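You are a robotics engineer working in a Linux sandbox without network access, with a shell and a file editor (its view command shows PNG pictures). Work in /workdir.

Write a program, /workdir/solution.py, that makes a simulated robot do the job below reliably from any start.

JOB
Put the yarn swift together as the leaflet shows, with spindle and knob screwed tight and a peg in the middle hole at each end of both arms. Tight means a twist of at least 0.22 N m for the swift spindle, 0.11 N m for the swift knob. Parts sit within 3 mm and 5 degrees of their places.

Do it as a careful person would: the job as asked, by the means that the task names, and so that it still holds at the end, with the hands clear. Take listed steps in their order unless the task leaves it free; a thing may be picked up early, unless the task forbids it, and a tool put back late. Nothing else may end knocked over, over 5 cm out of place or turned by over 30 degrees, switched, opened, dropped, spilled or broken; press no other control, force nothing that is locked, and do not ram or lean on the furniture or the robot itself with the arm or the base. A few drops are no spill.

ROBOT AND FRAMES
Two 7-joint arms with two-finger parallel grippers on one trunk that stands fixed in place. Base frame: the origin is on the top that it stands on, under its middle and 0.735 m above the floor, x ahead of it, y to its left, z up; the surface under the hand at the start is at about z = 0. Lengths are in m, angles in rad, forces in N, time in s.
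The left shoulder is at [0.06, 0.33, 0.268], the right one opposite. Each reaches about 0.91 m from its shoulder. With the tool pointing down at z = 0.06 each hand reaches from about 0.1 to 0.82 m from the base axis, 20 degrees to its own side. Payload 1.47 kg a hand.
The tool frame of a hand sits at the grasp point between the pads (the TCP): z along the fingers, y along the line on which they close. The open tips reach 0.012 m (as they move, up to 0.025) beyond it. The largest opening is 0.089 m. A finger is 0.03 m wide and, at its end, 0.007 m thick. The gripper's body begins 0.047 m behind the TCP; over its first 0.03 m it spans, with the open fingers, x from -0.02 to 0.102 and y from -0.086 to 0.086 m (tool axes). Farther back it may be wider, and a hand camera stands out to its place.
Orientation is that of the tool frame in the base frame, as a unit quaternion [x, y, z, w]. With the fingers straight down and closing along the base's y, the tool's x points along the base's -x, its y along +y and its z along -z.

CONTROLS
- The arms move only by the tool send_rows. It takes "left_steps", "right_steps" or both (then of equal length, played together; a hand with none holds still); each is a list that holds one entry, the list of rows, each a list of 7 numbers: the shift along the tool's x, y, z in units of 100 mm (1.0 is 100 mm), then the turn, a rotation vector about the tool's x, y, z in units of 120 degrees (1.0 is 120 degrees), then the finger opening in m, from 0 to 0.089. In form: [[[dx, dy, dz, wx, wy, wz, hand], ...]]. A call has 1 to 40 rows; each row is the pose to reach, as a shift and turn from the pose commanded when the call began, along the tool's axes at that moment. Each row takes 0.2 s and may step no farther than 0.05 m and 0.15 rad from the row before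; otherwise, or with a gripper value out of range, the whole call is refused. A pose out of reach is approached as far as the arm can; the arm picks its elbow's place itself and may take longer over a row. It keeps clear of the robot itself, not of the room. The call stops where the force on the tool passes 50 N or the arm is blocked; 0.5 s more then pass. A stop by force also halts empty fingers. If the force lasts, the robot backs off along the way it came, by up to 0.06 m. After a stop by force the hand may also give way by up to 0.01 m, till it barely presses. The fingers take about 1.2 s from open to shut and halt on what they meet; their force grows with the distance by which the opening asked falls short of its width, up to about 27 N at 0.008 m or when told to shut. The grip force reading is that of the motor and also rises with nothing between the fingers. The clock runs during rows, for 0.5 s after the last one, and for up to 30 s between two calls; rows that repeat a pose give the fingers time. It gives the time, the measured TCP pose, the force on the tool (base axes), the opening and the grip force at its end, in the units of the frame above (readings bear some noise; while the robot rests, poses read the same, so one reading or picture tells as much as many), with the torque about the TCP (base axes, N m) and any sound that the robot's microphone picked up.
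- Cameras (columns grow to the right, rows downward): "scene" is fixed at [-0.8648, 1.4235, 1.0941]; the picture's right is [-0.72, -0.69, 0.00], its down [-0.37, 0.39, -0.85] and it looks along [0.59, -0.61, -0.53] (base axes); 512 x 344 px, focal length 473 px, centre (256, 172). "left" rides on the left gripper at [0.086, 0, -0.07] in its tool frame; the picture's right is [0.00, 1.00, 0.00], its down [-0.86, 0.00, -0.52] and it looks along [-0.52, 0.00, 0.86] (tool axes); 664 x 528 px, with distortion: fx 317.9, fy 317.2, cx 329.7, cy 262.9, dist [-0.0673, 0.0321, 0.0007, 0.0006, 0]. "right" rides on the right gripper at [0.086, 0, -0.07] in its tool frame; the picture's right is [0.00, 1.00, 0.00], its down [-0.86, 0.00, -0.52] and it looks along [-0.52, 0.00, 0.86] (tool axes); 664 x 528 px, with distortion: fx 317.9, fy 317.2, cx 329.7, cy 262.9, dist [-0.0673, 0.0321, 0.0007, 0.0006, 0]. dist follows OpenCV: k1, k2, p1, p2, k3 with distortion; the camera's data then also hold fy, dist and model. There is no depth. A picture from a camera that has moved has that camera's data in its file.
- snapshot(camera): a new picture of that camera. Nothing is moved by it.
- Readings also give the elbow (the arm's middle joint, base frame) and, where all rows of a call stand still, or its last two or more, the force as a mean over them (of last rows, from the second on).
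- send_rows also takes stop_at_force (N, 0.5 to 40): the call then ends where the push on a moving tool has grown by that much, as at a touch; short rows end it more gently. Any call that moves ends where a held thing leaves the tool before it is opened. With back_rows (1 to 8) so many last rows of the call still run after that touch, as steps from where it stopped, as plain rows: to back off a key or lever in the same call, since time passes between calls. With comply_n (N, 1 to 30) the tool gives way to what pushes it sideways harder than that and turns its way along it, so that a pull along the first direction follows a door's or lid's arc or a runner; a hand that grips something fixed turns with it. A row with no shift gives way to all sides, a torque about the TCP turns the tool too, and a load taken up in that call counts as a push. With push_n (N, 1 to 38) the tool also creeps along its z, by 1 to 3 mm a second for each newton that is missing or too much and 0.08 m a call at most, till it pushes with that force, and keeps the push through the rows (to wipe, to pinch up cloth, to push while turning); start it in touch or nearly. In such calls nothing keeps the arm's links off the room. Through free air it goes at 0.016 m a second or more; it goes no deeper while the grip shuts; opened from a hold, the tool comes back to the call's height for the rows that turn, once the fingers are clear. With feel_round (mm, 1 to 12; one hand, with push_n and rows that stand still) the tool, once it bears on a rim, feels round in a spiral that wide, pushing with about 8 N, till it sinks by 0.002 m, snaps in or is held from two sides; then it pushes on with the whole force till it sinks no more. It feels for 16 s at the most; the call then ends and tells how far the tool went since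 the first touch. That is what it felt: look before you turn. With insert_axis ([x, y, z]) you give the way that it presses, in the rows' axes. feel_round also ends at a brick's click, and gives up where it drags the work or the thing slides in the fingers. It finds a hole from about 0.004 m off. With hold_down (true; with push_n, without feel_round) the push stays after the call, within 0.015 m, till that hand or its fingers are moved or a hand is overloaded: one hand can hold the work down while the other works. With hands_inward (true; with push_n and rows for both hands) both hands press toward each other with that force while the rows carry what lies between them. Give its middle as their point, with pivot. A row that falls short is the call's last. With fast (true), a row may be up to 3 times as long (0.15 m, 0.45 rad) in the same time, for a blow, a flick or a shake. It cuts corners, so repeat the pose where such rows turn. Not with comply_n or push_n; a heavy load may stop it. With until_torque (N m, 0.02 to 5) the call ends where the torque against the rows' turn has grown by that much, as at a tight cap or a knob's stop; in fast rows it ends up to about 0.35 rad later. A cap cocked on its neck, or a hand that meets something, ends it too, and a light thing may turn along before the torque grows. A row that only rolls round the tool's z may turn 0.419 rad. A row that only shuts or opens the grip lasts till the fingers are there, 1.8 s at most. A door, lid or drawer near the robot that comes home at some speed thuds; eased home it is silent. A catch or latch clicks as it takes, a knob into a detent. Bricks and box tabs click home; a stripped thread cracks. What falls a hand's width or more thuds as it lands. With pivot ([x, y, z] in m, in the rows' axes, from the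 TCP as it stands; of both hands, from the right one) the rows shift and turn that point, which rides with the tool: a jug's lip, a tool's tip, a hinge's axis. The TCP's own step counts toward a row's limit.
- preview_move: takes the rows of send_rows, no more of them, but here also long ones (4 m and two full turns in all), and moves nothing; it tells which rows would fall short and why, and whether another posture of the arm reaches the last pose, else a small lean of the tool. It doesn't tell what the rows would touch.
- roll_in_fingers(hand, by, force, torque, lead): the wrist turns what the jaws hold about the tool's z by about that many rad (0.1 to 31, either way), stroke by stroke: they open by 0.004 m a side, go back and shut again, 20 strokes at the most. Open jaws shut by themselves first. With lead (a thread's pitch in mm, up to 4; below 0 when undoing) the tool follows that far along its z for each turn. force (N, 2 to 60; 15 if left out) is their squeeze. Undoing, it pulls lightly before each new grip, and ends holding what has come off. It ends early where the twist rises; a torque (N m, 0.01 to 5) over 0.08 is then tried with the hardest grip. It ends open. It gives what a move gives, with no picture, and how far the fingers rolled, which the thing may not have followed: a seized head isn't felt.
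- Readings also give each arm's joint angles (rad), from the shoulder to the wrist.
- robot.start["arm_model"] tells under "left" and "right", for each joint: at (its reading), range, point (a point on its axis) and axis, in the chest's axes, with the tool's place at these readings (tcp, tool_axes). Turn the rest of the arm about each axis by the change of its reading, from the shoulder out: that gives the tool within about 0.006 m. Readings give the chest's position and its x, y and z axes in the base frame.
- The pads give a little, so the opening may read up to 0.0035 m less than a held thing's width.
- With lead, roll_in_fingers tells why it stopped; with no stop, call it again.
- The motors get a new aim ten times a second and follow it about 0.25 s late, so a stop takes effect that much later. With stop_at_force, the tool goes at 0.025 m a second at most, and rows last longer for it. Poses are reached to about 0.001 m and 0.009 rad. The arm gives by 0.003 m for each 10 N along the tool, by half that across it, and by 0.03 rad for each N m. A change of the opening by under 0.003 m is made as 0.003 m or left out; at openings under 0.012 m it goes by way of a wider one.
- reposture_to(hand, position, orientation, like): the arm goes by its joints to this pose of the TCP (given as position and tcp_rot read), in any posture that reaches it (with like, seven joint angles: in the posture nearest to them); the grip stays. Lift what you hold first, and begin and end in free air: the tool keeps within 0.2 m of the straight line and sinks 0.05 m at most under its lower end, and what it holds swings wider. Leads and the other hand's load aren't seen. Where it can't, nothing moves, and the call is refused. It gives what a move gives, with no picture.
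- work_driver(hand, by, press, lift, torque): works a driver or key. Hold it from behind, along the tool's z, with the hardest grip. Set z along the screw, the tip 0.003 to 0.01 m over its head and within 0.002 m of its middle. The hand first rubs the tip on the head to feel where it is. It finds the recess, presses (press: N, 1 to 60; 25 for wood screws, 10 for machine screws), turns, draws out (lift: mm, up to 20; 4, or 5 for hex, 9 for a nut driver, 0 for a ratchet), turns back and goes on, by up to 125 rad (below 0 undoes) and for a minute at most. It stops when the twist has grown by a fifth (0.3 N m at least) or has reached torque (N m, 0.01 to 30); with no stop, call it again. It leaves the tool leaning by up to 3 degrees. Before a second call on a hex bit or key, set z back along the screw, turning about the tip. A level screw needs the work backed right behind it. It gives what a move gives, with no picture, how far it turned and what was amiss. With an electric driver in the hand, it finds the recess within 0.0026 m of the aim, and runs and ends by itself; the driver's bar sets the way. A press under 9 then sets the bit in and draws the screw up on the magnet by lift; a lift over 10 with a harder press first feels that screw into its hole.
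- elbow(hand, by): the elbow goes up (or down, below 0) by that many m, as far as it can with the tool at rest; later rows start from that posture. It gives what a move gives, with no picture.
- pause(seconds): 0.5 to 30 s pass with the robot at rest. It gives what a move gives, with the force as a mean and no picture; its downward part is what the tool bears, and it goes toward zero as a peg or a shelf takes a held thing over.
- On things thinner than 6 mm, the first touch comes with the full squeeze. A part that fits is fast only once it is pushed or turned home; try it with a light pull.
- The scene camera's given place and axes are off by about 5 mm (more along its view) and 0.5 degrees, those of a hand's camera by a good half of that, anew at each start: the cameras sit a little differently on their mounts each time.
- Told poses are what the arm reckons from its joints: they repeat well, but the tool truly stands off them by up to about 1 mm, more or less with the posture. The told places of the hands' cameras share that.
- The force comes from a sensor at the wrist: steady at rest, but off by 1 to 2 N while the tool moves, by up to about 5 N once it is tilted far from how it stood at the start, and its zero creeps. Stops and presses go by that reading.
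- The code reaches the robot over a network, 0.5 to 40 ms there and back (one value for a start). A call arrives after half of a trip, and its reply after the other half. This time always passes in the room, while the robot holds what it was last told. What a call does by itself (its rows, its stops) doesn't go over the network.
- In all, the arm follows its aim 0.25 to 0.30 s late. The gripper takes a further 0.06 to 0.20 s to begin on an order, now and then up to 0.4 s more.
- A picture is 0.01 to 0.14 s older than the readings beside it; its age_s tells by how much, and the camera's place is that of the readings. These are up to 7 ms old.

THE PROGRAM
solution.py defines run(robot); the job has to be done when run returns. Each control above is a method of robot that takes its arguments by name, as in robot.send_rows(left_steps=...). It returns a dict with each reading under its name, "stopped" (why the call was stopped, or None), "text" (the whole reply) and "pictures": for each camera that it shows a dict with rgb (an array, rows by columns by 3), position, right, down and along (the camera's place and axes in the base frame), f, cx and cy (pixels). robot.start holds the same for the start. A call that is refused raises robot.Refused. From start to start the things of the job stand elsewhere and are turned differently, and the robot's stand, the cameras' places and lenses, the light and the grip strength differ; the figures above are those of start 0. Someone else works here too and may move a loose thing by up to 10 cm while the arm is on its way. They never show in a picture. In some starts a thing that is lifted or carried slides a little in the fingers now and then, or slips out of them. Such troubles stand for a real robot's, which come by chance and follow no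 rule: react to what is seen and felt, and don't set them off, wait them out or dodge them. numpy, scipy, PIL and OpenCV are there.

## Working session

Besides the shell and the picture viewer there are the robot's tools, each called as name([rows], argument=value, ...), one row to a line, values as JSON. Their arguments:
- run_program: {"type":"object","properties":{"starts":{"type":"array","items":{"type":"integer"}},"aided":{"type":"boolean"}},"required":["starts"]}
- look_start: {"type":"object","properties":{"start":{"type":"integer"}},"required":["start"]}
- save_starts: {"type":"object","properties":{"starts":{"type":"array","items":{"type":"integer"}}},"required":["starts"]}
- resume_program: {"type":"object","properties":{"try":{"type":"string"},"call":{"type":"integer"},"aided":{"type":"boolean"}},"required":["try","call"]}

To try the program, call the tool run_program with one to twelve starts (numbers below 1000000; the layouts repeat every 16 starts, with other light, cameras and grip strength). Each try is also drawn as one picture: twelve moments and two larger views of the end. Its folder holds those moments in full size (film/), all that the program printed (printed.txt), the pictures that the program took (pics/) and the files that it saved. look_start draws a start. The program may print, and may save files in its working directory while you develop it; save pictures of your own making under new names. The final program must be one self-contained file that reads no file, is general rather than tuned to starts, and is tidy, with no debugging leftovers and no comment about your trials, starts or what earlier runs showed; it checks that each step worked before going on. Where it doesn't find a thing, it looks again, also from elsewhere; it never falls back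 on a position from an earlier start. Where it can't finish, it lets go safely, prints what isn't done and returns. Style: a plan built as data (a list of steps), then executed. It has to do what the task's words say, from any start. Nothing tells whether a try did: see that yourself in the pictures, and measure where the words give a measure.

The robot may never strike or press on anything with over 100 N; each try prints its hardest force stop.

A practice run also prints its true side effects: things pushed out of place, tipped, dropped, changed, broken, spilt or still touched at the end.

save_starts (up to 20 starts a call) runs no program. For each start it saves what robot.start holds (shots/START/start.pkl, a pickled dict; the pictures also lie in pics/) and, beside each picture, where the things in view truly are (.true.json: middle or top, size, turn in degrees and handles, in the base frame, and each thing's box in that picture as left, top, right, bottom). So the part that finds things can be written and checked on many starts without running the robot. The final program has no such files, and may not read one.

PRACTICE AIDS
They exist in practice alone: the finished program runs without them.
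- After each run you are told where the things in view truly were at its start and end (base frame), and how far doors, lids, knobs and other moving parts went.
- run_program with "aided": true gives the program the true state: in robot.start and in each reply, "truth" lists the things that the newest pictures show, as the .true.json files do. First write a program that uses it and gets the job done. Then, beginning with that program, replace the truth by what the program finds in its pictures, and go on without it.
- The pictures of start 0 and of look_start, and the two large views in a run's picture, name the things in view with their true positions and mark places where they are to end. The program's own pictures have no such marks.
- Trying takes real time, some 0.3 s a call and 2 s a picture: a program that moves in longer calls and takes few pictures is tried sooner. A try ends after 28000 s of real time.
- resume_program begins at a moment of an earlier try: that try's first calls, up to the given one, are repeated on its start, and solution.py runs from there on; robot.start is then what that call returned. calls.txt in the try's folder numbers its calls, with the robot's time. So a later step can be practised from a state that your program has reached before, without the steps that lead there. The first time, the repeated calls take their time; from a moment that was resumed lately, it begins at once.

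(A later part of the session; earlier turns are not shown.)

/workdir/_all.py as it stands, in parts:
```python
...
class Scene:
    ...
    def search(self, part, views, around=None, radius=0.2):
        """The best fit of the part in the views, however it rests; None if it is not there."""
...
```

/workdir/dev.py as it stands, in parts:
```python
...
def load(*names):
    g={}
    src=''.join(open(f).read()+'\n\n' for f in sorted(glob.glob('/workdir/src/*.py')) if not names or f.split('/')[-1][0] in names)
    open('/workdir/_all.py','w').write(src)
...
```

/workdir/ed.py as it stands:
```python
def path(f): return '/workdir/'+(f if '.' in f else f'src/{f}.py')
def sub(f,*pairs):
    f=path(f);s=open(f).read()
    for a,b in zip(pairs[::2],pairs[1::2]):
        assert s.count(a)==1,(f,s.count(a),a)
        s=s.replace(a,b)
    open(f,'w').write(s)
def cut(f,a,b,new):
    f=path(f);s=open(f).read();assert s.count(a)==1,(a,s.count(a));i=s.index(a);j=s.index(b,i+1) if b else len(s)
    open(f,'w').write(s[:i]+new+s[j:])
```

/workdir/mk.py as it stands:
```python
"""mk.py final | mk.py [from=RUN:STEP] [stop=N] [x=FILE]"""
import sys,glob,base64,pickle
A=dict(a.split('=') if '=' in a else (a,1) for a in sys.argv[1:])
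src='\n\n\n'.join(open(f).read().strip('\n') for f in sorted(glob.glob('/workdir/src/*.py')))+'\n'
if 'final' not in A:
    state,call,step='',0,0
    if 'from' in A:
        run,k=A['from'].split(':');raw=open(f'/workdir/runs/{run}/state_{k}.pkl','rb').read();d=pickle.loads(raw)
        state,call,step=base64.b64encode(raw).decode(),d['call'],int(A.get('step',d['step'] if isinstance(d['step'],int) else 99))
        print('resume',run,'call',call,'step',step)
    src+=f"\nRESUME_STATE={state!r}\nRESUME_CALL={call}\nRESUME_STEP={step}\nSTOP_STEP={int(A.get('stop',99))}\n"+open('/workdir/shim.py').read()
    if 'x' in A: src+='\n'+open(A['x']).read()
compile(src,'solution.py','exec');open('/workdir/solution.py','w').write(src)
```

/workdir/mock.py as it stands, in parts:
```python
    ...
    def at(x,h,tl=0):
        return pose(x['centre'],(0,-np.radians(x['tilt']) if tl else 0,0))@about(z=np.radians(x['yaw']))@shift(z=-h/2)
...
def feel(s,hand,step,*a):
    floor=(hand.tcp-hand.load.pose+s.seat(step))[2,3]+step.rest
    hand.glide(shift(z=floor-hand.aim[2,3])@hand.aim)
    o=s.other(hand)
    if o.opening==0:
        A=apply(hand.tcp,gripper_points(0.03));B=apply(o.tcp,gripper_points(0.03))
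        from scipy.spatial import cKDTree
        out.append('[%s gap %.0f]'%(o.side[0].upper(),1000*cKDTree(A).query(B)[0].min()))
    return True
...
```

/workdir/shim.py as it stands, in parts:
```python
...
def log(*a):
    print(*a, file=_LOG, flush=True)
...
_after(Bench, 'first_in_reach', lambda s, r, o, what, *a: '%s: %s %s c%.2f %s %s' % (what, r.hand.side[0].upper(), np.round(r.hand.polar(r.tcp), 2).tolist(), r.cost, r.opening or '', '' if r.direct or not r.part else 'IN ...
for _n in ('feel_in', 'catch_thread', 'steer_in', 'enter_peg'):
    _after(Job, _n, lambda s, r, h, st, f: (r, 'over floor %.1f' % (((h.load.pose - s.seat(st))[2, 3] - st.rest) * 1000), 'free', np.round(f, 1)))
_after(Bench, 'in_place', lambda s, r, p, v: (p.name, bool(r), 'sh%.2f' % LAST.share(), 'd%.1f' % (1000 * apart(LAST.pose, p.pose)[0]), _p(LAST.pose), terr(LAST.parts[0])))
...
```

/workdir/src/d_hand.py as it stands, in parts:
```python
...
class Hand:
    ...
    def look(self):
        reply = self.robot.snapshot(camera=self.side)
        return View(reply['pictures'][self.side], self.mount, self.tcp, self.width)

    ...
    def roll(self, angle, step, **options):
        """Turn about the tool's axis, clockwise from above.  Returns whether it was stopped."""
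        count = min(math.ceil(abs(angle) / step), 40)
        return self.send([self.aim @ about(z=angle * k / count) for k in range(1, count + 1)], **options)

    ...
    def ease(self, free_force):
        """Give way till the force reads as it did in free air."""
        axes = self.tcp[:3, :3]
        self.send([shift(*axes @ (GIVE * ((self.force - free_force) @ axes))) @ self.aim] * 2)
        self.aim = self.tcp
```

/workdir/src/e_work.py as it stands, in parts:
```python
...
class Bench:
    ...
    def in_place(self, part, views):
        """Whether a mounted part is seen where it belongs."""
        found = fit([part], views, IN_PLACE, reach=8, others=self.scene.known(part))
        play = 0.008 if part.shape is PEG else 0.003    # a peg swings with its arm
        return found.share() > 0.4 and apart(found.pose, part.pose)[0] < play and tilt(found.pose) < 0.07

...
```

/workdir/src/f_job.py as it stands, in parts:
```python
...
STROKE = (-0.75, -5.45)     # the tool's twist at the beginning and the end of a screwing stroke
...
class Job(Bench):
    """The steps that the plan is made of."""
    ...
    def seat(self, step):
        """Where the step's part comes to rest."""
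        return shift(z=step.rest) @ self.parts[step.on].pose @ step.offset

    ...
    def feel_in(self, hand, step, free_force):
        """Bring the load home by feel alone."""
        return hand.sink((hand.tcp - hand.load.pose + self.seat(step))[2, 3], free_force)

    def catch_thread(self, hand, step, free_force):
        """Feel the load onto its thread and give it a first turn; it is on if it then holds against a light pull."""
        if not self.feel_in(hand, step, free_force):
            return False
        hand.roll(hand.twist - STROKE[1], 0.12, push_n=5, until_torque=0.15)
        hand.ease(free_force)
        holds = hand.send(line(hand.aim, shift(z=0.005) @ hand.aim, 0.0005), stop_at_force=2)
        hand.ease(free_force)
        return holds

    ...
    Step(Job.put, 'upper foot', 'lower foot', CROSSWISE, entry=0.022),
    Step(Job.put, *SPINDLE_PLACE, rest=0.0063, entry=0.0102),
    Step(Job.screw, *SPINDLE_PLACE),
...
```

```bash
cd /workdir && sed -i 's/((h.load.pose - s.seat(st))\[2, 3\] - st.rest)/(h.load.pose - s.seat(st))[2, 3]/' shim.py && sed -i 's/s.seat(step))\[2,3\]+step.rest/s.seat(step))[2,3]/' mock.py && cat > t50.py <<'E'
import glob,re,sys,collections
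import numpy as np
D=collections.defaultdict(list)
for f in sorted(glob.glob('runs/0[34]*_start*/log.txt')):
    for l in open(f):
        m=re.search(r"in_place \('([\w ]+)', (\w+), 'sh([\d.]+)', 'd([\d.]+)', '\(\S+ \S+ (\S+) \S+ t([\d.]+)",l)
        if m: D[re.sub(r' \d','',m[1]),m[2]].append([float(m[k]) for k in (3,4,5,6)])
for k,v in sorted(D.items()):
    v=np.array(v);print(k,len(v),*['%s %s'%(n,np.round(np.percentile(v[:,i],[0,3,50,97,100]),2).tolist()) for i,n in enumerate(('sh','d','z','t'))])
E
python t50.py; cat src/b_see.py
```

```text
('knob', 'True') 74 sh [0.8, 0.83, 1.0, 1.0, 1.0] d [0.0, 0.2, 0.8, 1.78, 1.9] z [89.4, 89.4, 93.1, 96.8, 96.8] t [0.1, 0.1, 0.3, 0.7, 0.9]
('lower arm', 'True') 50 sh [0.94, 0.96, 0.98, 0.99, 0.99] d [0.3, 0.35, 0.95, 1.45, 1.7] z [63.5, 63.5, 63.7, 63.75, 63.8] t [0.1, 0.1, 0.2, 0.45, 0.5]
('lower ring', 'True') 50 sh [0.92, 0.93, 0.96, 0.98, 0.98] d [0.1, 0.1, 0.4, 0.7, 0.7] z [55.4, 55.4, 55.4, 55.5, 55.5] t [0.1, 0.1, 0.5, 1.0, 1.1]
('peg', 'False') 11 sh [0.0, 0.0, 0.06, 0.99, 1.0] d [0.0, 0.03, 0.7, 4.34, 4.4] z [81.4, 81.4, 81.4, 81.4, 81.4] t [0.0, 0.0, 0.2, 1.01, 1.1]
('peg', 'True') 369 sh [0.62, 0.8, 0.97, 1.0, 1.0] d [0.0, 0.1, 0.5, 1.2, 3.2] z [81.3, 81.3, 81.4, 81.4, 81.4] t [0.0, 0.1, 0.4, 1.0, 2.3]
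('spindle', 'True') 100 sh [0.83, 0.9, 1.0, 1.0, 1.0] d [0.1, 0.2, 0.7, 1.6, 1.7] z [31.0, 31.0, 34.15, 37.3, 37.3] t [0.1, 0.2, 0.6, 1.4, 1.5]
('upper arm', 'True') 50 sh [0.76, 0.82, 0.95, 0.99, 1.0] d [0.1, 0.1, 0.3, 0.5, 0.6] z [63.4, 63.45, 63.5, 63.6, 63.6] t [0.0, 0.05, 0.2, 0.45, 0.6]
('upper foot', 'True') 51 sh [0.95, 0.98, 1.0, 1.0, 1.0] d [0.1, 0.25, 0.5, 0.7, 0.8] z [9.0, 9.15, 9.4, 9.5, 9.5] t [0.0, 0.1, 0.3, 0.6, 0.6]
('upper ring', 'True') 47 sh [0.86, 0.87, 0.93, 0.98, 0.98] d [0.0, 0.04, 0.2, 0.76, 0.8] z [81.4, 81.4, 81.4, 81.4, 81.4] t [0.1, 0.14, 0.5, 1.17, 1.5]
# ---------------------------------------------------------------- pictures

SHOULDERS = {'left': np.array([0.06, 0.33, 0.268]), 'right': np.array([0.06, -0.33, 0.268])}
# The robot's own pieces on the table, as convex solids: the arms' bases and the mast between them.
STANDS = [*(lathe((radius, 0), (radius, top)) + shoulder * (1, 1, 0)
            for shoulder in SHOULDERS.values() for radius, top in ((0.062, 0.012), (0.049, 0.5))),
          lathe((0.047, 0), (0.04, 0.06)), box((-0.13, 0.07), (-0.025, 0.025), (0.09, 0.105)),
          lathe((0.018, 0.1), (0.018, 0.5)) - (0.007, 0, 0)]


def finger_reach(opening):
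    """How far the finger tips stand beyond the TCP."""
    return float(np.interp(opening, (0.03, 0.04, 0.05, 0.07, 0.089), (0.025, 0.024, 0.0229, 0.0186, 0.0121)))


def finger_boxes(opening):
    """The fingers and their links in the tool's frame, as (xs, ys, zs)."""
    inner, tip = opening / 2, finger_reach(opening)
    pieces = ((0.015, 0.007, 0.0, 0.02), (0.015, 0.013, 0.018, 0.04), (0.018, 0.024, 0.036, 0.06),
              (0.018, 0.045, 0.055, 0.085))
    return [((-wide, wide), (side * inner, side * (inner + thick)), (tip - end, tip - start))
            for side in (-1, 1) for wide, thick, start, end in pieces]


class View:
    """A picture of a hand camera.  mount is that camera's correction: a shift and a turn in its own axes."""

    def __init__(self, picture, mount, tcp, opening):
        self.image = cv2.GaussianBlur(picture['rgb'].astype(np.float32), (0, 0), 0.7)
        axes = np.column_stack([picture['right'], picture['down'], picture['along']])
        self.told = pose(picture['position'], Rotation.from_matrix(axes).as_rotvec())
        self.focal = np.array([picture['f'], picture.get('fy', picture['f'])])
        self.centre = np.array([picture['cx'], picture['cy']])
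        self.distortion = picture.get('dist', (0, 0, 0, 0, 0))
        self.mount, self.tcp, self.opening = mount, tcp, opening
        self.refresh()

    def refresh(self):
        """Take up the present correction, and mask what the gripper hides."""
        self.camera = self.told @ pose(self.mount[:3], self.mount[3:])
        self.free = np.ones(self.image.shape[:2], np.uint8)
        for piece in finger_boxes(self.opening):
            self.paint(self.free, apply(self.tcp, box(*piece)), 0)
        self.free[-50:] = 0
        self.free = cv2.erode(self.free, np.ones((5, 5), np.uint8), borderValue=0)

    def paint(self, image, corners, value):
        if self.depth(corners).min() > 0.005:
            cv2.fillConvexPoly(image, cv2.convexHull(self.project(corners).round().astype(np.int32)), value)

    def depth(self, points):
        return (points - self.camera[:3, 3]) @ self.camera[:3, 2]

    def rays(self, points):
        local = (points - self.camera[:3, 3]) @ self.camera[:3, :3]
        return local[..., :2] / np.maximum(local[..., 2:], 0.005)

    def project(self, points):
        k1, k2, p1, p2, k3 = self.distortion
        x, y = np.moveaxis(self.rays(points), -1, 0)
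        r = np.minimum(x * x + y * y, 2.5)
        gain = 1 + r * (k1 + r * (k2 + r * k3))
        bent = [x * gain + 2 * p1 * x * y + p2 * (r + 2 * x * x), y * gain + 2 * p2 * x * y + p1 * (r + 2 * y * y)]
        return np.stack(bent, -1) * self.focal + self.centre

    def sample(self, image, pixels):
        """Values of an image at a 2-d array of pixel places; 0 outside it."""
        return cv2.remap(image, pixels.clip(-9, 9999).astype(np.float32), None, cv2.INTER_LINEAR)

    def shows(self, pixels):
        return self.sample(self.free, pixels) > 0


# ---------------------------------------------------------------- fitting outlines

FLAT = (0.01, 0.01, 0.0003, 0.002, 0.002, 0.2)      # how far a pose may be off: x, y, z and turns about them
LEANING = (0.01, 0.01, 0.004, 0.3, 0.3, 0.2)
LEVEL = (0.005, 0.005, 1e-6, 1e-6, 1e-6, 0.05)
ROCKING = (0.002, 0.002, 0.0003, 0.01, 0.03, 0.02)
IN_PLACE = (0.003, 0.003, 0.0003, 0.04, 0.04, 0.04)
BETWEEN_FINGERS = (0.003, 0.003, 0.0005, 0.005, 0.005, 0.03)
IN_FINGERS = (0.002, 0.001, 0.0005, 0.01, 0.05, 0.01)    # along and about the tool's axes
SLIDING = (0.006, 0.001, 0.004, 0.02, 0.2, 0.02)
MOUNT_SLACK = (0.003, 0.003, 0.005, 0.006, 0.006, 0.006)
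PICTURE_DRIFT = 1.0                                 # pixels


class Silhouette:
    """The outline of a convex solid in a view."""

    def __init__(self, view, corners, paint):
        rays = view.rays(corners)
        order = cv2.convexHull((rays * 1000).astype(np.float32), returnPoints=False).ravel()
        sides = np.roll(rays[order], -1, 0) - rays[order]
        self.corners, self.paint, self.top = corners[order], paint, corners[:, 2].max()
        self.depths = np.maximum(view.depth(self.corners), 0.005)
        self.lengths = norm(sides, axis=1) + 1e-12
        self.normals = np.column_stack([sides[:, 1], -sides[:, 0]]) / self.lengths[:, None]
        self.offsets = (rays[order] * self.normals).sum(1)

    def points(self, spacing):
        """Points of the solid, evenly spread along the outline, and its outward normals there."""
        ends = np.concatenate([[0], np.cumsum(np.minimum(self.lengths, 3))])
        along = np.arange(spacing / 2, ends[-1], spacing)
        side = np.searchsorted(ends, along) - 1
        following = (side + 1) % len(self.corners)
        share = (along - ends[side]) / np.diff(ends)[side]
        near, far = (1 - share) / self.depths[side], share / self.depths[following]
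        share = (far / (near + far))[:, None]
        return self.corners[side] * (1 - share) + self.corners[following] * share, self.normals[side]

    def covers(self, rays):
        return (rays @ self.normals.T - self.offsets).max(1) < 0


def silhouettes(view, part):
    return [Silhouette(view, apply(part.pose, corners), paint) for corners, paint in part.shape.solids]


BORDER, CREASE, FAINT = 0, -1, -2       # labels of outline points; k > 0 is the rim of the kth bore


def outline(view, part, own, foreign):
    """Where a part should show edges: points, outward normals, paints and labels."""
    shape, pixel, to_part = part.shape, 1 / view.focal[0], inv(part.pose)
    facing = np.sign(apply(to_part, [view.camera[:3, 3]])[0, 2])
    pieces = []
    for solid, (corners, paint) in zip(own, shape.solids):
        covers = [each for each in own if each is not solid] + foreign
        pieces.append((solid, 4 * pixel, FAINT if paint == 'steel' else BORDER, covers, None))
        if paint != 'steel' and shape is not BOARD:
            rim = corners if shape.length else corners[norm(corners[:, :2], axis=1) > 0.88 * corners[:, 0].max()]
            face = rim[facing * rim[:, 2] > (facing * rim[:, 2]).max() - 0.0015]
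            pieces.append((Silhouette(view, apply(part.pose, face), 'crease'), 4 * pixel,
                           CREASE if shape.length else FAINT, covers, solid))
    for label, (x, z, radius) in enumerate(shape.bores, 1):
        rim = Silhouette(view, apply(part.pose, circle(radius, z, x)), 'bore')
        pieces.append((rim, rim.lengths.sum() / 16, label, foreign, None))
    found = []
    for piece, spacing, label, covers, within in pieces:
        points, normals = piece.points(spacing)
        if len(points):
            keep = view.shows(view.project(points)[None])[0] & (view.depth(points) > 0.02)
            rays, out = view.rays(points), 1.5 * pixel * normals
            for cover in covers:
                if cover.paint == piece.paint:      # no edge shows there, or it may be the other part's
                    keep &= ~(cover.covers(rays + out) | cover.covers(rays - 2 * out) & (cover not in own))
                keep &= ~((cover.covers(rays + out) | cover.covers(rays - out)) & (cover.top > points[:, 2] + 0.001))
            if within is not None:
                keep &= within.covers(rays + 2 * out)
            if shape.length and shape is not BOARD:     # a bar's lower edges are lost in its shadow
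                keep &= np.abs(apply(to_part, points)[:, 2] - shape.height * (facing < 0)) > 0.001
            count = keep.sum()
            found.append((points[keep], normals[keep], np.tile(PAINTS[piece.paint], (count, 1, 1)),
                          np.full(count, label), np.full(count, piece.paint in ('bore', 'crease'))))
    return [np.concatenate(column) for column in zip(*found)]


def find_edges(view, pixels, normals, paints, by_brightness, reach):
    """Offset and strength of the likeliest edge along each normal, within reach pixels."""
    steps = np.arange(-reach - 2, reach + 2.01, 0.5)
    lines = pixels[:, None] + steps[None, :, None] * normals[:, None]
    across = (normals[:, ::-1] * (-1, 1))[:, None]
    colour = sum(view.sample(view.image, lines + k * across) for k in (-1.2, 0, 1.2)) / 3
    slope = np.einsum('nsc,npc->nsp', colour[:, :-2] - colour[:, 2:], paints).max(2)
    free = view.shows(lines)
    peak = free[:, :-2] & free[:, 2:] & (slope >= np.roll(slope, 1, 1)) & (slope > np.roll(slope, -1, 1))
    peak[:, [0, -1]] = False
    index, steps = np.arange(1, len(steps) - 1), steps[1:-1]
    inner, outer = (colour[:, (index + k).clip(0, len(index) + 1)] + 4 for k in (-3, 3))
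    light_in, light_out = inner.sum(2, keepdims=True), outer.sum(2, keepdims=True)
    change = norm(inner / light_in - outer / light_out, axis=2) + 0.08 * np.abs(np.log(light_in / light_out))[..., 0]
    score = np.where(by_brightness[:, None], slope, change * np.sqrt((slope / 12).clip(0, 1)))
    best = (score * peak * np.exp(-0.6 * (steps / reach) ** 2)).argmax(1).clip(1, len(steps) - 2)
    rows = np.arange(len(best))
    before, at, after = (slope[rows, best + k] for k in (-1, 0, 1))
    offset = steps[best] + (0.25 * (before - after) / np.minimum(before - 2 * at + after, -1e-6)).clip(-0.3, 0.3)
    return offset, at * peak[rows, best]


@dataclass
class Fit:
    parts: list         # at their fitted poses
    marks: np.ndarray   # per outline point: view, part, label, whether on an edge, whether red just inside

    def share(self, view=None, part=None, label=None):
        """The share of the chosen outline points that lie on an edge."""
        marks = self.marks[(self.marks[:, 2] != FAINT) | (self.marks[:, 3] > 0)]
        for column, wanted in enumerate((view, part, label)):
            if wanted is not None:
                marks = marks[marks[:, column] == wanted]
        return marks[:, 3].sum() / max(len(marks), 12)

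    @property
    def quality(self):
        """From 0 to 1: how well the first part fits, by its edges, its middle hole and its colour."""
        shape, own = self.parts[0].shape, self.marks[(self.marks[:, 1] == 0) & (self.marks[:, 2] == BORDER)]
        edges = (self.share(part=0) + max((self.share(view, 0) for view in set(own[:, 0])), default=0)) / 2
        red = own[:, 4].sum() / max(len(own), 1)
        plausible = red > 0.3 if shape.solids[0][1] == 'red' else red < 0.6
        return (0.6 * edges + 0.4 * self.share(part=0, label=1) if shape.bores else edges) * (1 if plausible else 0.5)

    @property
    def pose(self):
        return self.parts[0].pose


def fit(parts, views, slack, frame=None, swing=0.0, reach=8, others=(), mount=None):
    """Move the parts as one body, about the frame's origin and axes, till their outlines lie on the views' edges.

    The swift's arms may also swing singly about the frame's z.  Others only hide things.  A given mount is fitted too.
    The unknowns are: the body's pose, the swings, a small drift of each picture, and the mount.
    """
    frame = parts[0].pose if frame is None else frame
    local = [inv(frame) @ part.pose for part in parts]
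    swings = [max(swing * (part.shape in ARMS), 1e-7) for part in parts]
    drifts = [PICTURE_DRIFT if len(views) > 1 else 1e-3] * 2 * len(views)
    slack = np.concatenate([slack, swings, drifts, MOUNT_SLACK if mount is not None else []])
    state = np.concatenate([np.zeros(6 + len(swings) + len(drifts)), mount if mount is not None else []])
    drift = state[6 + len(swings):][:len(drifts)].reshape(-1, 2)
    hiding = [[solid for other in others for solid in silhouettes(view, other)] for view in views]

    def moved():
        body = frame @ pose(state[:3], state[3:6])
        return body, [part.at(body @ about(z=state[6 + k]) @ local[k]) for k, part in enumerate(parts)]

    marks = np.zeros((0, 5), int)
    for span in [r for r in (20, 14, 11, 8, 6, 4) if r <= reach] + [3, 2, 2]:
        body, now = moved()
        rows, edges, labels, reds = [], [], [], []
        for v, view in enumerate(views):
            solids = [silhouettes(view, part) for part in now]
            for k, part in enumerate(now):
                foreign = hiding[v] + [solid for j, group in enumerate(solids) if j != k for solid in group]
                edge = outline(view, part, solids[k], foreign)
                if not edge or len(edge[0]) < 3:
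                    continue
                points, normals, paints, label, by_brightness = edge
                pixels = view.project(points)
                pull = ((view.project(points + 1e-5 * np.eye(3)[:, None]) - pixels) * normals).sum(2).T / 1e-5
                twist = np.cross(points - body[:3, 3], pull) @ body[:3, :3]
                row = [pull @ frame[:3, :3], twist, twist[:, 2:] * (np.arange(len(parts)) == k),
                       np.kron(np.arange(len(views)) == v, normals)]
                if mount is not None:
                    axes = view.camera[:3, :3]
                    row += [-pull @ axes, -np.cross(points - view.camera[:3, 3], pull) @ axes]
                rows.append(np.hstack(row))
                edges.append(find_edges(view, pixels + drift[v], normals, paints, by_brightness, span))
                labels += [(v, k, each) for each in label]
                inside = view.sample(view.image, (pixels + drift[v] - 2.5 * normals)[None])[0] + 3
                reds += list(inside[:, 0] > 1.35 * inside[:, 1])
        if not rows:
            break
        rows, (offset, strength) = np.vstack(rows), np.hstack(edges)
        step = np.zeros(len(state))
        for round_ in range(6):
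            scale = max(0.6, span / (1 + round_) / 1.5)
            miss = (offset - rows @ step) / scale
            weight = ((strength - 2) / 8).clip(0, 1) / (1 + miss ** 2) ** 2 / (2 * scale) ** 2
            step = np.linalg.solve(rows.T @ (rows * weight[:, None]) + np.diag(slack ** -2.0),
                                   rows.T @ (weight * offset) - state / slack ** 2)
        state += step
        marks = np.column_stack([labels, (np.abs(offset - rows @ step) < 1.3) & (strength > 4), reds])
        if mount is not None:
            mount[:] = state[-6:]
            for view in views:
                view.refresh()
    return Fit(moved()[1], marks)
```

```bash
cd /workdir && cat > e47.py <<'E'
from ed import *
sub('f_job','''        if not self.feel_in(hand, step, free_force):
            return False
        hand.roll(hand.twist - STROKE[1], 0.12, push_n=5, until_torque=0.15)
        hand.ease(free_force)
''','''        if self.feel_in(hand, step, free_force):
            hand.roll(hand.twist - STROKE[1], 0.12, push_n=5, until_torque=0.15)
            hand.ease(free_force)
''','''    def catch_thread(self''','''    def find_nut(self, hand, step, free_force):
        """Feel the load down to its nut.  Drawn out, it would take the feet along, so in doubt a look decides."""
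        return self.feel_in(hand, step, free_force) or self.in_place(hand.load.at(self.seat(step)), [hand.look()])

    def catch_thread(self''','rest=0.0063, entry=0.0102','rest=0.0063, entry=0.0102, enter=Job.find_nut')
sub('shim.py',"('feel_in', 'catch_thread',","('feel_in', 'find_nut', 'catch_thread',")
E
python e47.py; cat mock.py; python mk.py; time python mock.py 2>&1 | tail -40
```

```text
"""kinematic dry run of the plan on the 16 layouts, without pictures"""
from dev import *
import _all,json,traceback
V=int(__import__('os').environ.get('V',0))
def layout(s):
    T={}
    for cam in ['scene','left','right']:
        for x in json.load(open(f'shots/{s}/pics/000_{cam}.true.json'))['things']: T[(x['name'],tuple(x['centre']))]=x
    t=list(T.values());g=lambda k:[x for x in t if k in x['name']]
    bx,by,_=g('board')[0]['centre'];P={'board':pose((bx,by,0),(0,0,-PI/2)),'lower foot':pose((bx,by,.009),(0,0,-PI/2)),'block':pose((bx-.09,by+.25,.009)),'rack':pose((bx,by-.332,.009),(0,0,PI/2))}
    def at(x,h,tl=0):
        return pose(x['centre'],(0,-np.radians(x['tilt']) if tl else 0,0))@about(z=np.radians(x['yaw']))@shift(z=-h/2)
    for k in range(4): P[f'peg {k+1}']=pose((bx,by-.26-.048*k,.027))
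    for x in g('swift arm'): P['upper arm' if x['tilt']>90 else 'lower arm']=at(x,.018)
    P['upper foot']=at(g('upper swift')[0],.022) if g('upper swift') else pose((bx-.06,by+.42,.009),(0,0,1.3))
    P['knob']=at(g('knob')[0],.024,1) if g('knob') else pose((bx-.095,by-.3,.009))
    r=[at(x,.008,1) for x in g('ring')]+[pose((bx-.12,by+.33,.009)),pose((bx-.1,by+.4,.009))]
    P['lower ring'],P['upper ring']=r[:2]
    x=g('spindle')[0] if g('spindle') else dict(centre=[bx-.08,by+.12,.026],yaw=0)
    P['spindle']=pose(x['centre'],(0,0,np.radians(x['yaw']+90+(0 if s%2 else 180))))@about(y=PI/2)@shift(z=-.026) if 0 else pose(x['centre'],(0,0,np.radians(x['yaw'])))@about(y=PI/2)@shift(z=-.026)
    return P
class Mock:
    class Refused(Exception): pass
    def __init__(s,k):
        s.start=pickle.load(open(f'shots/{k}/start.pkl','rb'));s.start['left_joint angles'][2]=s.start['right_joint angles'][2]=0;s.r=dict(s.start);s.t=0;s.n=0;s.strokes=0;s.job=None;s.target=None
    def preview_move(s,**kw): return {'text':'every row is in reach'}
    def send_rows(s,**kw):
        side='left' if 'left_steps' in kw else 'right';rows=np.array(kw[side+'_steps'][0]);h=getattr(s.job,side);assert 1<=len(rows)<=40
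        last=np.zeros(7);tw=h.twist;stopped=None
        if kw.get('until_torque',0)>0.2: stopped='torque'
        elif kw.get('push_n')==7:
            s.strokes+=1
            if s.strokes%7==0: stopped='torque'
        if kw.get('stop_at_force')==2: stopped='force'
        for r in rows:
            d,a=apart(pose(last[:3]*.1,last[3:6]*2*PI/3),pose(r[:3]*.1,r[3:6]*2*PI/3));pure=norm((r-last)[:5])<1e-6
            assert d<=.05 and a<=(.419 if pure else .15),('row too long',d,a);last=r
            T=h.aim@pose(r[:3]*.1,r[3:6]*2*PI/3);tw=h.polar(T,tw)[3];assert -2*PI+.1<tw<-.1 or s.n<6,('twist',tw)
        s.t+=len(rows)*.2+.5;s.n+=1
        s.r[side+'_position']=T[:3,3];s.r[side+'_tcp_rot']=Rotation.from_matrix(T[:3,:3]).as_quat();j=list(s.r[side+'_joint angles']);j[6]=(tw+PI)*h.outward;s.r[side+'_joint angles']=j
        w=rows[-1,6]
        if w==0:
            if h.opening==0 and h.width<0.036 and h.width>0.01 and getattr(h,'shut',0): w=h.width
            else:
                tip=apply(T,[(0,0,.02)])[0];w=min(s.job.scene.known(),key=lambda p:np.abs(apply(inv(p.pose),[tip])[0]-apply(inv(p.pose),[tip])[0].clip(p.shape.corners.min(0),p.shape.corners.max(0))).sum()+(p.shape is RACK)).shape.width
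            h.shut=1
        else: h.shut=0
        s.r[side+'_width']=w;s.r['stopped']=stopped;return dict(s.r)
class FF(Fit):
    quality=1.0
    def share(s,*a,**k): return 1.0
Fit.share=FF.share
_all.fit=lambda parts,*a,**k:FF(parts,None)
_all.measure=lambda part,*a,**k:FF([part.at(part.pose)],None)
Hand.look=lambda s:None
def feel(s,hand,step,*a):
    floor=(hand.tcp-hand.load.pose+s.seat(step))[2,3]
    hand.glide(shift(z=floor-hand.aim[2,3])@hand.aim)
    o=s.other(hand)
    if o.opening==0:
        A=apply(hand.tcp,gripper_points(0.03));B=apply(o.tcp,gripper_points(0.03))
        from scipy.spatial import cKDTree
        out.append('[%s gap %.0f]'%(o.side[0].upper(),1000*cKDTree(A).query(B)[0].min()))
    return True
for x in _all.PLAN:
    if x.enter is Job.feel_in: x.enter=feel
Job.feel_in=Job.steer_in=feel
def stock(s,step):
    s.left.robot.job=s;s.scene.board=Part('board',BOARD,P['board'])
    for n,p in s.parts.items(): p.pose=P.get(n)
    s.parts['lower foot'].base=s.scene.board;s.home=P['lower foot']
_all.PLAN[0].action=stock
cg=Bench.pick
def cg2(s,part,*a):
    t0=time.time();g=cg(s,part,*a);pl=g.hand.polar(g.tcp)
    out.append('%s:%s%s%s%s'%(part.name.replace('lower ','l').replace('upper ','u'),g.hand.side[0].upper(),'' if g.direct else '*','/%.1f'%norm(pl[4:]) if norm(pl[4:])>.1 else '','' if time.time()-t0<3 else '(%.0fs)'%(time.time()-t0)))
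    if V: print(part.name,g.hand.side,pl,g.opening,g.direct)
    return g
Bench.pick=cg2
for k in map(int,sys.argv[1:]) if sys.argv[1:] else range(16):
    P=layout(k);R=Mock(k);out=[];t0=time.time()
    try: _all.run(R)
    except Exception: traceback.print_exc()
    print(k,' '.join(out),'| %d calls %.0fs cpu %.0f'%(R.n,R.t,time.time()-t0),flush=True)
The swift is put together.
0 ufoot:L spindle:L/0.4 lring:L(4s) larm:L uarm:R uring:L knob:L peg 1:L peg 2:R [L gap 169] peg 3:L/0.3 peg 4:L [R gap 105] | 290 calls 701s cpu 19
The swift is put together.
1 ufoot:L spindle:L/0.4 lring:L/0.3 larm:L uarm:R uring:L*/0.3 uring:L knob:R peg 1:R peg 2:R [L gap 113] peg 3:R peg 4:R [L gap 145] | 297 calls 694s cpu 20
The swift is put together.
2 ufoot:R spindle:L/0.3 lring:L(4s) larm:L uarm:R uring:L knob:L peg 1:L(3s) peg 2:R [L gap 169] peg 3:L/0.3 peg 4:L [R gap 105] | 285 calls 693s cpu 19
The swift is put together.
3 ufoot:L spindle:L/0.4 lring:L/0.3 larm:L uarm:R uring:L*/0.7 uring:L knob:R peg 1:R peg 2:R [L gap 113] peg 3:R peg 4:R [L gap 145] | 301 calls 707s cpu 20
The swift is put together.
4 ufoot:L spindle:L/0.4 lring:L/0.3(3s) larm:L uarm:R uring:L/0.3 knob:L peg 1:L peg 2:R [L gap 134] peg 3:R peg 4:R [L gap 134] | 288 calls 689s cpu 19
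The swift is put together.
5 ufoot:L spindle:L/0.4 lring:L(4s) larm:L uarm:R uring:L/0.3 knob:R peg 1:R peg 2:R [L gap 113] peg 3:R peg 4:R [L gap 145] | 287 calls 672s cpu 19
The swift is put together.
6 ufoot:L spindle:L/0.4 lring:L(4s) larm:L uarm:R uring:L/0.3 knob:R peg 1:L peg 2:R [L gap 134] peg 3:R peg 4:R [L gap 134] | 292 calls 702s cpu 19
The swift is put together.
7 ufoot:L spindle:L/0.4 lring:L/0.3(4s) larm:L uarm:L uring:L/0.3 knob:L*/0.2 knob:L peg 1:L peg 2:R [L gap 120] peg 3:R peg 4:R [L gap 105] | 300 calls 727s cpu 25
The swift is put together.
8 ufoot:L spindle:L/0.4 lring:L(4s) larm:L uarm:L uring:L knob:L peg 1:L peg 2:R [L gap 141] peg 3:R peg 4:R [L gap 128] | 283 calls 661s cpu 20
The swift is put together.
9 ufoot:L spindle:R*/0.9 spindle:L/0.4 lring:L/0.3 larm:L uarm:L uring:L* uring:L knob:R peg 1:L peg 2:R [L gap 141] peg 3:R peg 4:R [L gap 128] | 314 calls 748s cpu 22
The swift is put together.
10 ufoot:R spindle:L/0.4 lring:L(4s) larm:L uarm:L uring:L knob:L peg 1:L peg 2:R [L gap 157] peg 3:L peg 4:L [R gap 135] | 274 calls 660s cpu 20
The swift is put together.
11 ufoot:L spindle:L/0.4 lring:L(4s) larm:L uarm:L uring:L knob:L peg 1:L peg 2:R [L gap 157] peg 3:L peg 4:L [R gap 135] | 272 calls 642s cpu 19
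The swift is put together.
12 ufoot:L spindle:L/0.4 lring:L/0.3 larm:L uarm:R uring:L*/0.3 uring:L knob:R*/0.3 knob:R peg 1:R peg 2:R [L gap 105] peg 3:R peg 4:R [L gap 138] | 303 calls 711s cpu 21
The swift is put together.
13 ufoot:L spindle:L/0.4 lring:L/0.3(4s) larm:L uarm:R uring:L/0.3 knob:L*/0.2 knob:R peg 1:R peg 2:R [L gap 113] peg 3:R peg 4:R [L gap 104] | 303 calls 727s cpu 25
The swift is put together.
14 ufoot:L spindle:L/0.4 lring:L(4s) larm:L uarm:L uring:L knob:L peg 1:L peg 2:R [L gap 157] peg 3:L peg 4:L [R gap 135] | 272 calls 640s cpu 20
The swift is put together.
15 spindle:R/0.4 ufoot:R spindle:L/0.4 lring:L/0.3(4s) larm:L uarm:R uring:L*/0.6 uring:L knob:R peg 1:R peg 2:R [L gap 113] peg 3:R peg 4:R [L gap 145] | 314 calls 744s cpu 24
real	5m32.187s
user	5m28.404s
sys	0m3.332s
```

```bash
cd /workdir && python mk.py && cp -r src src_046
```

```text
(no output)
```

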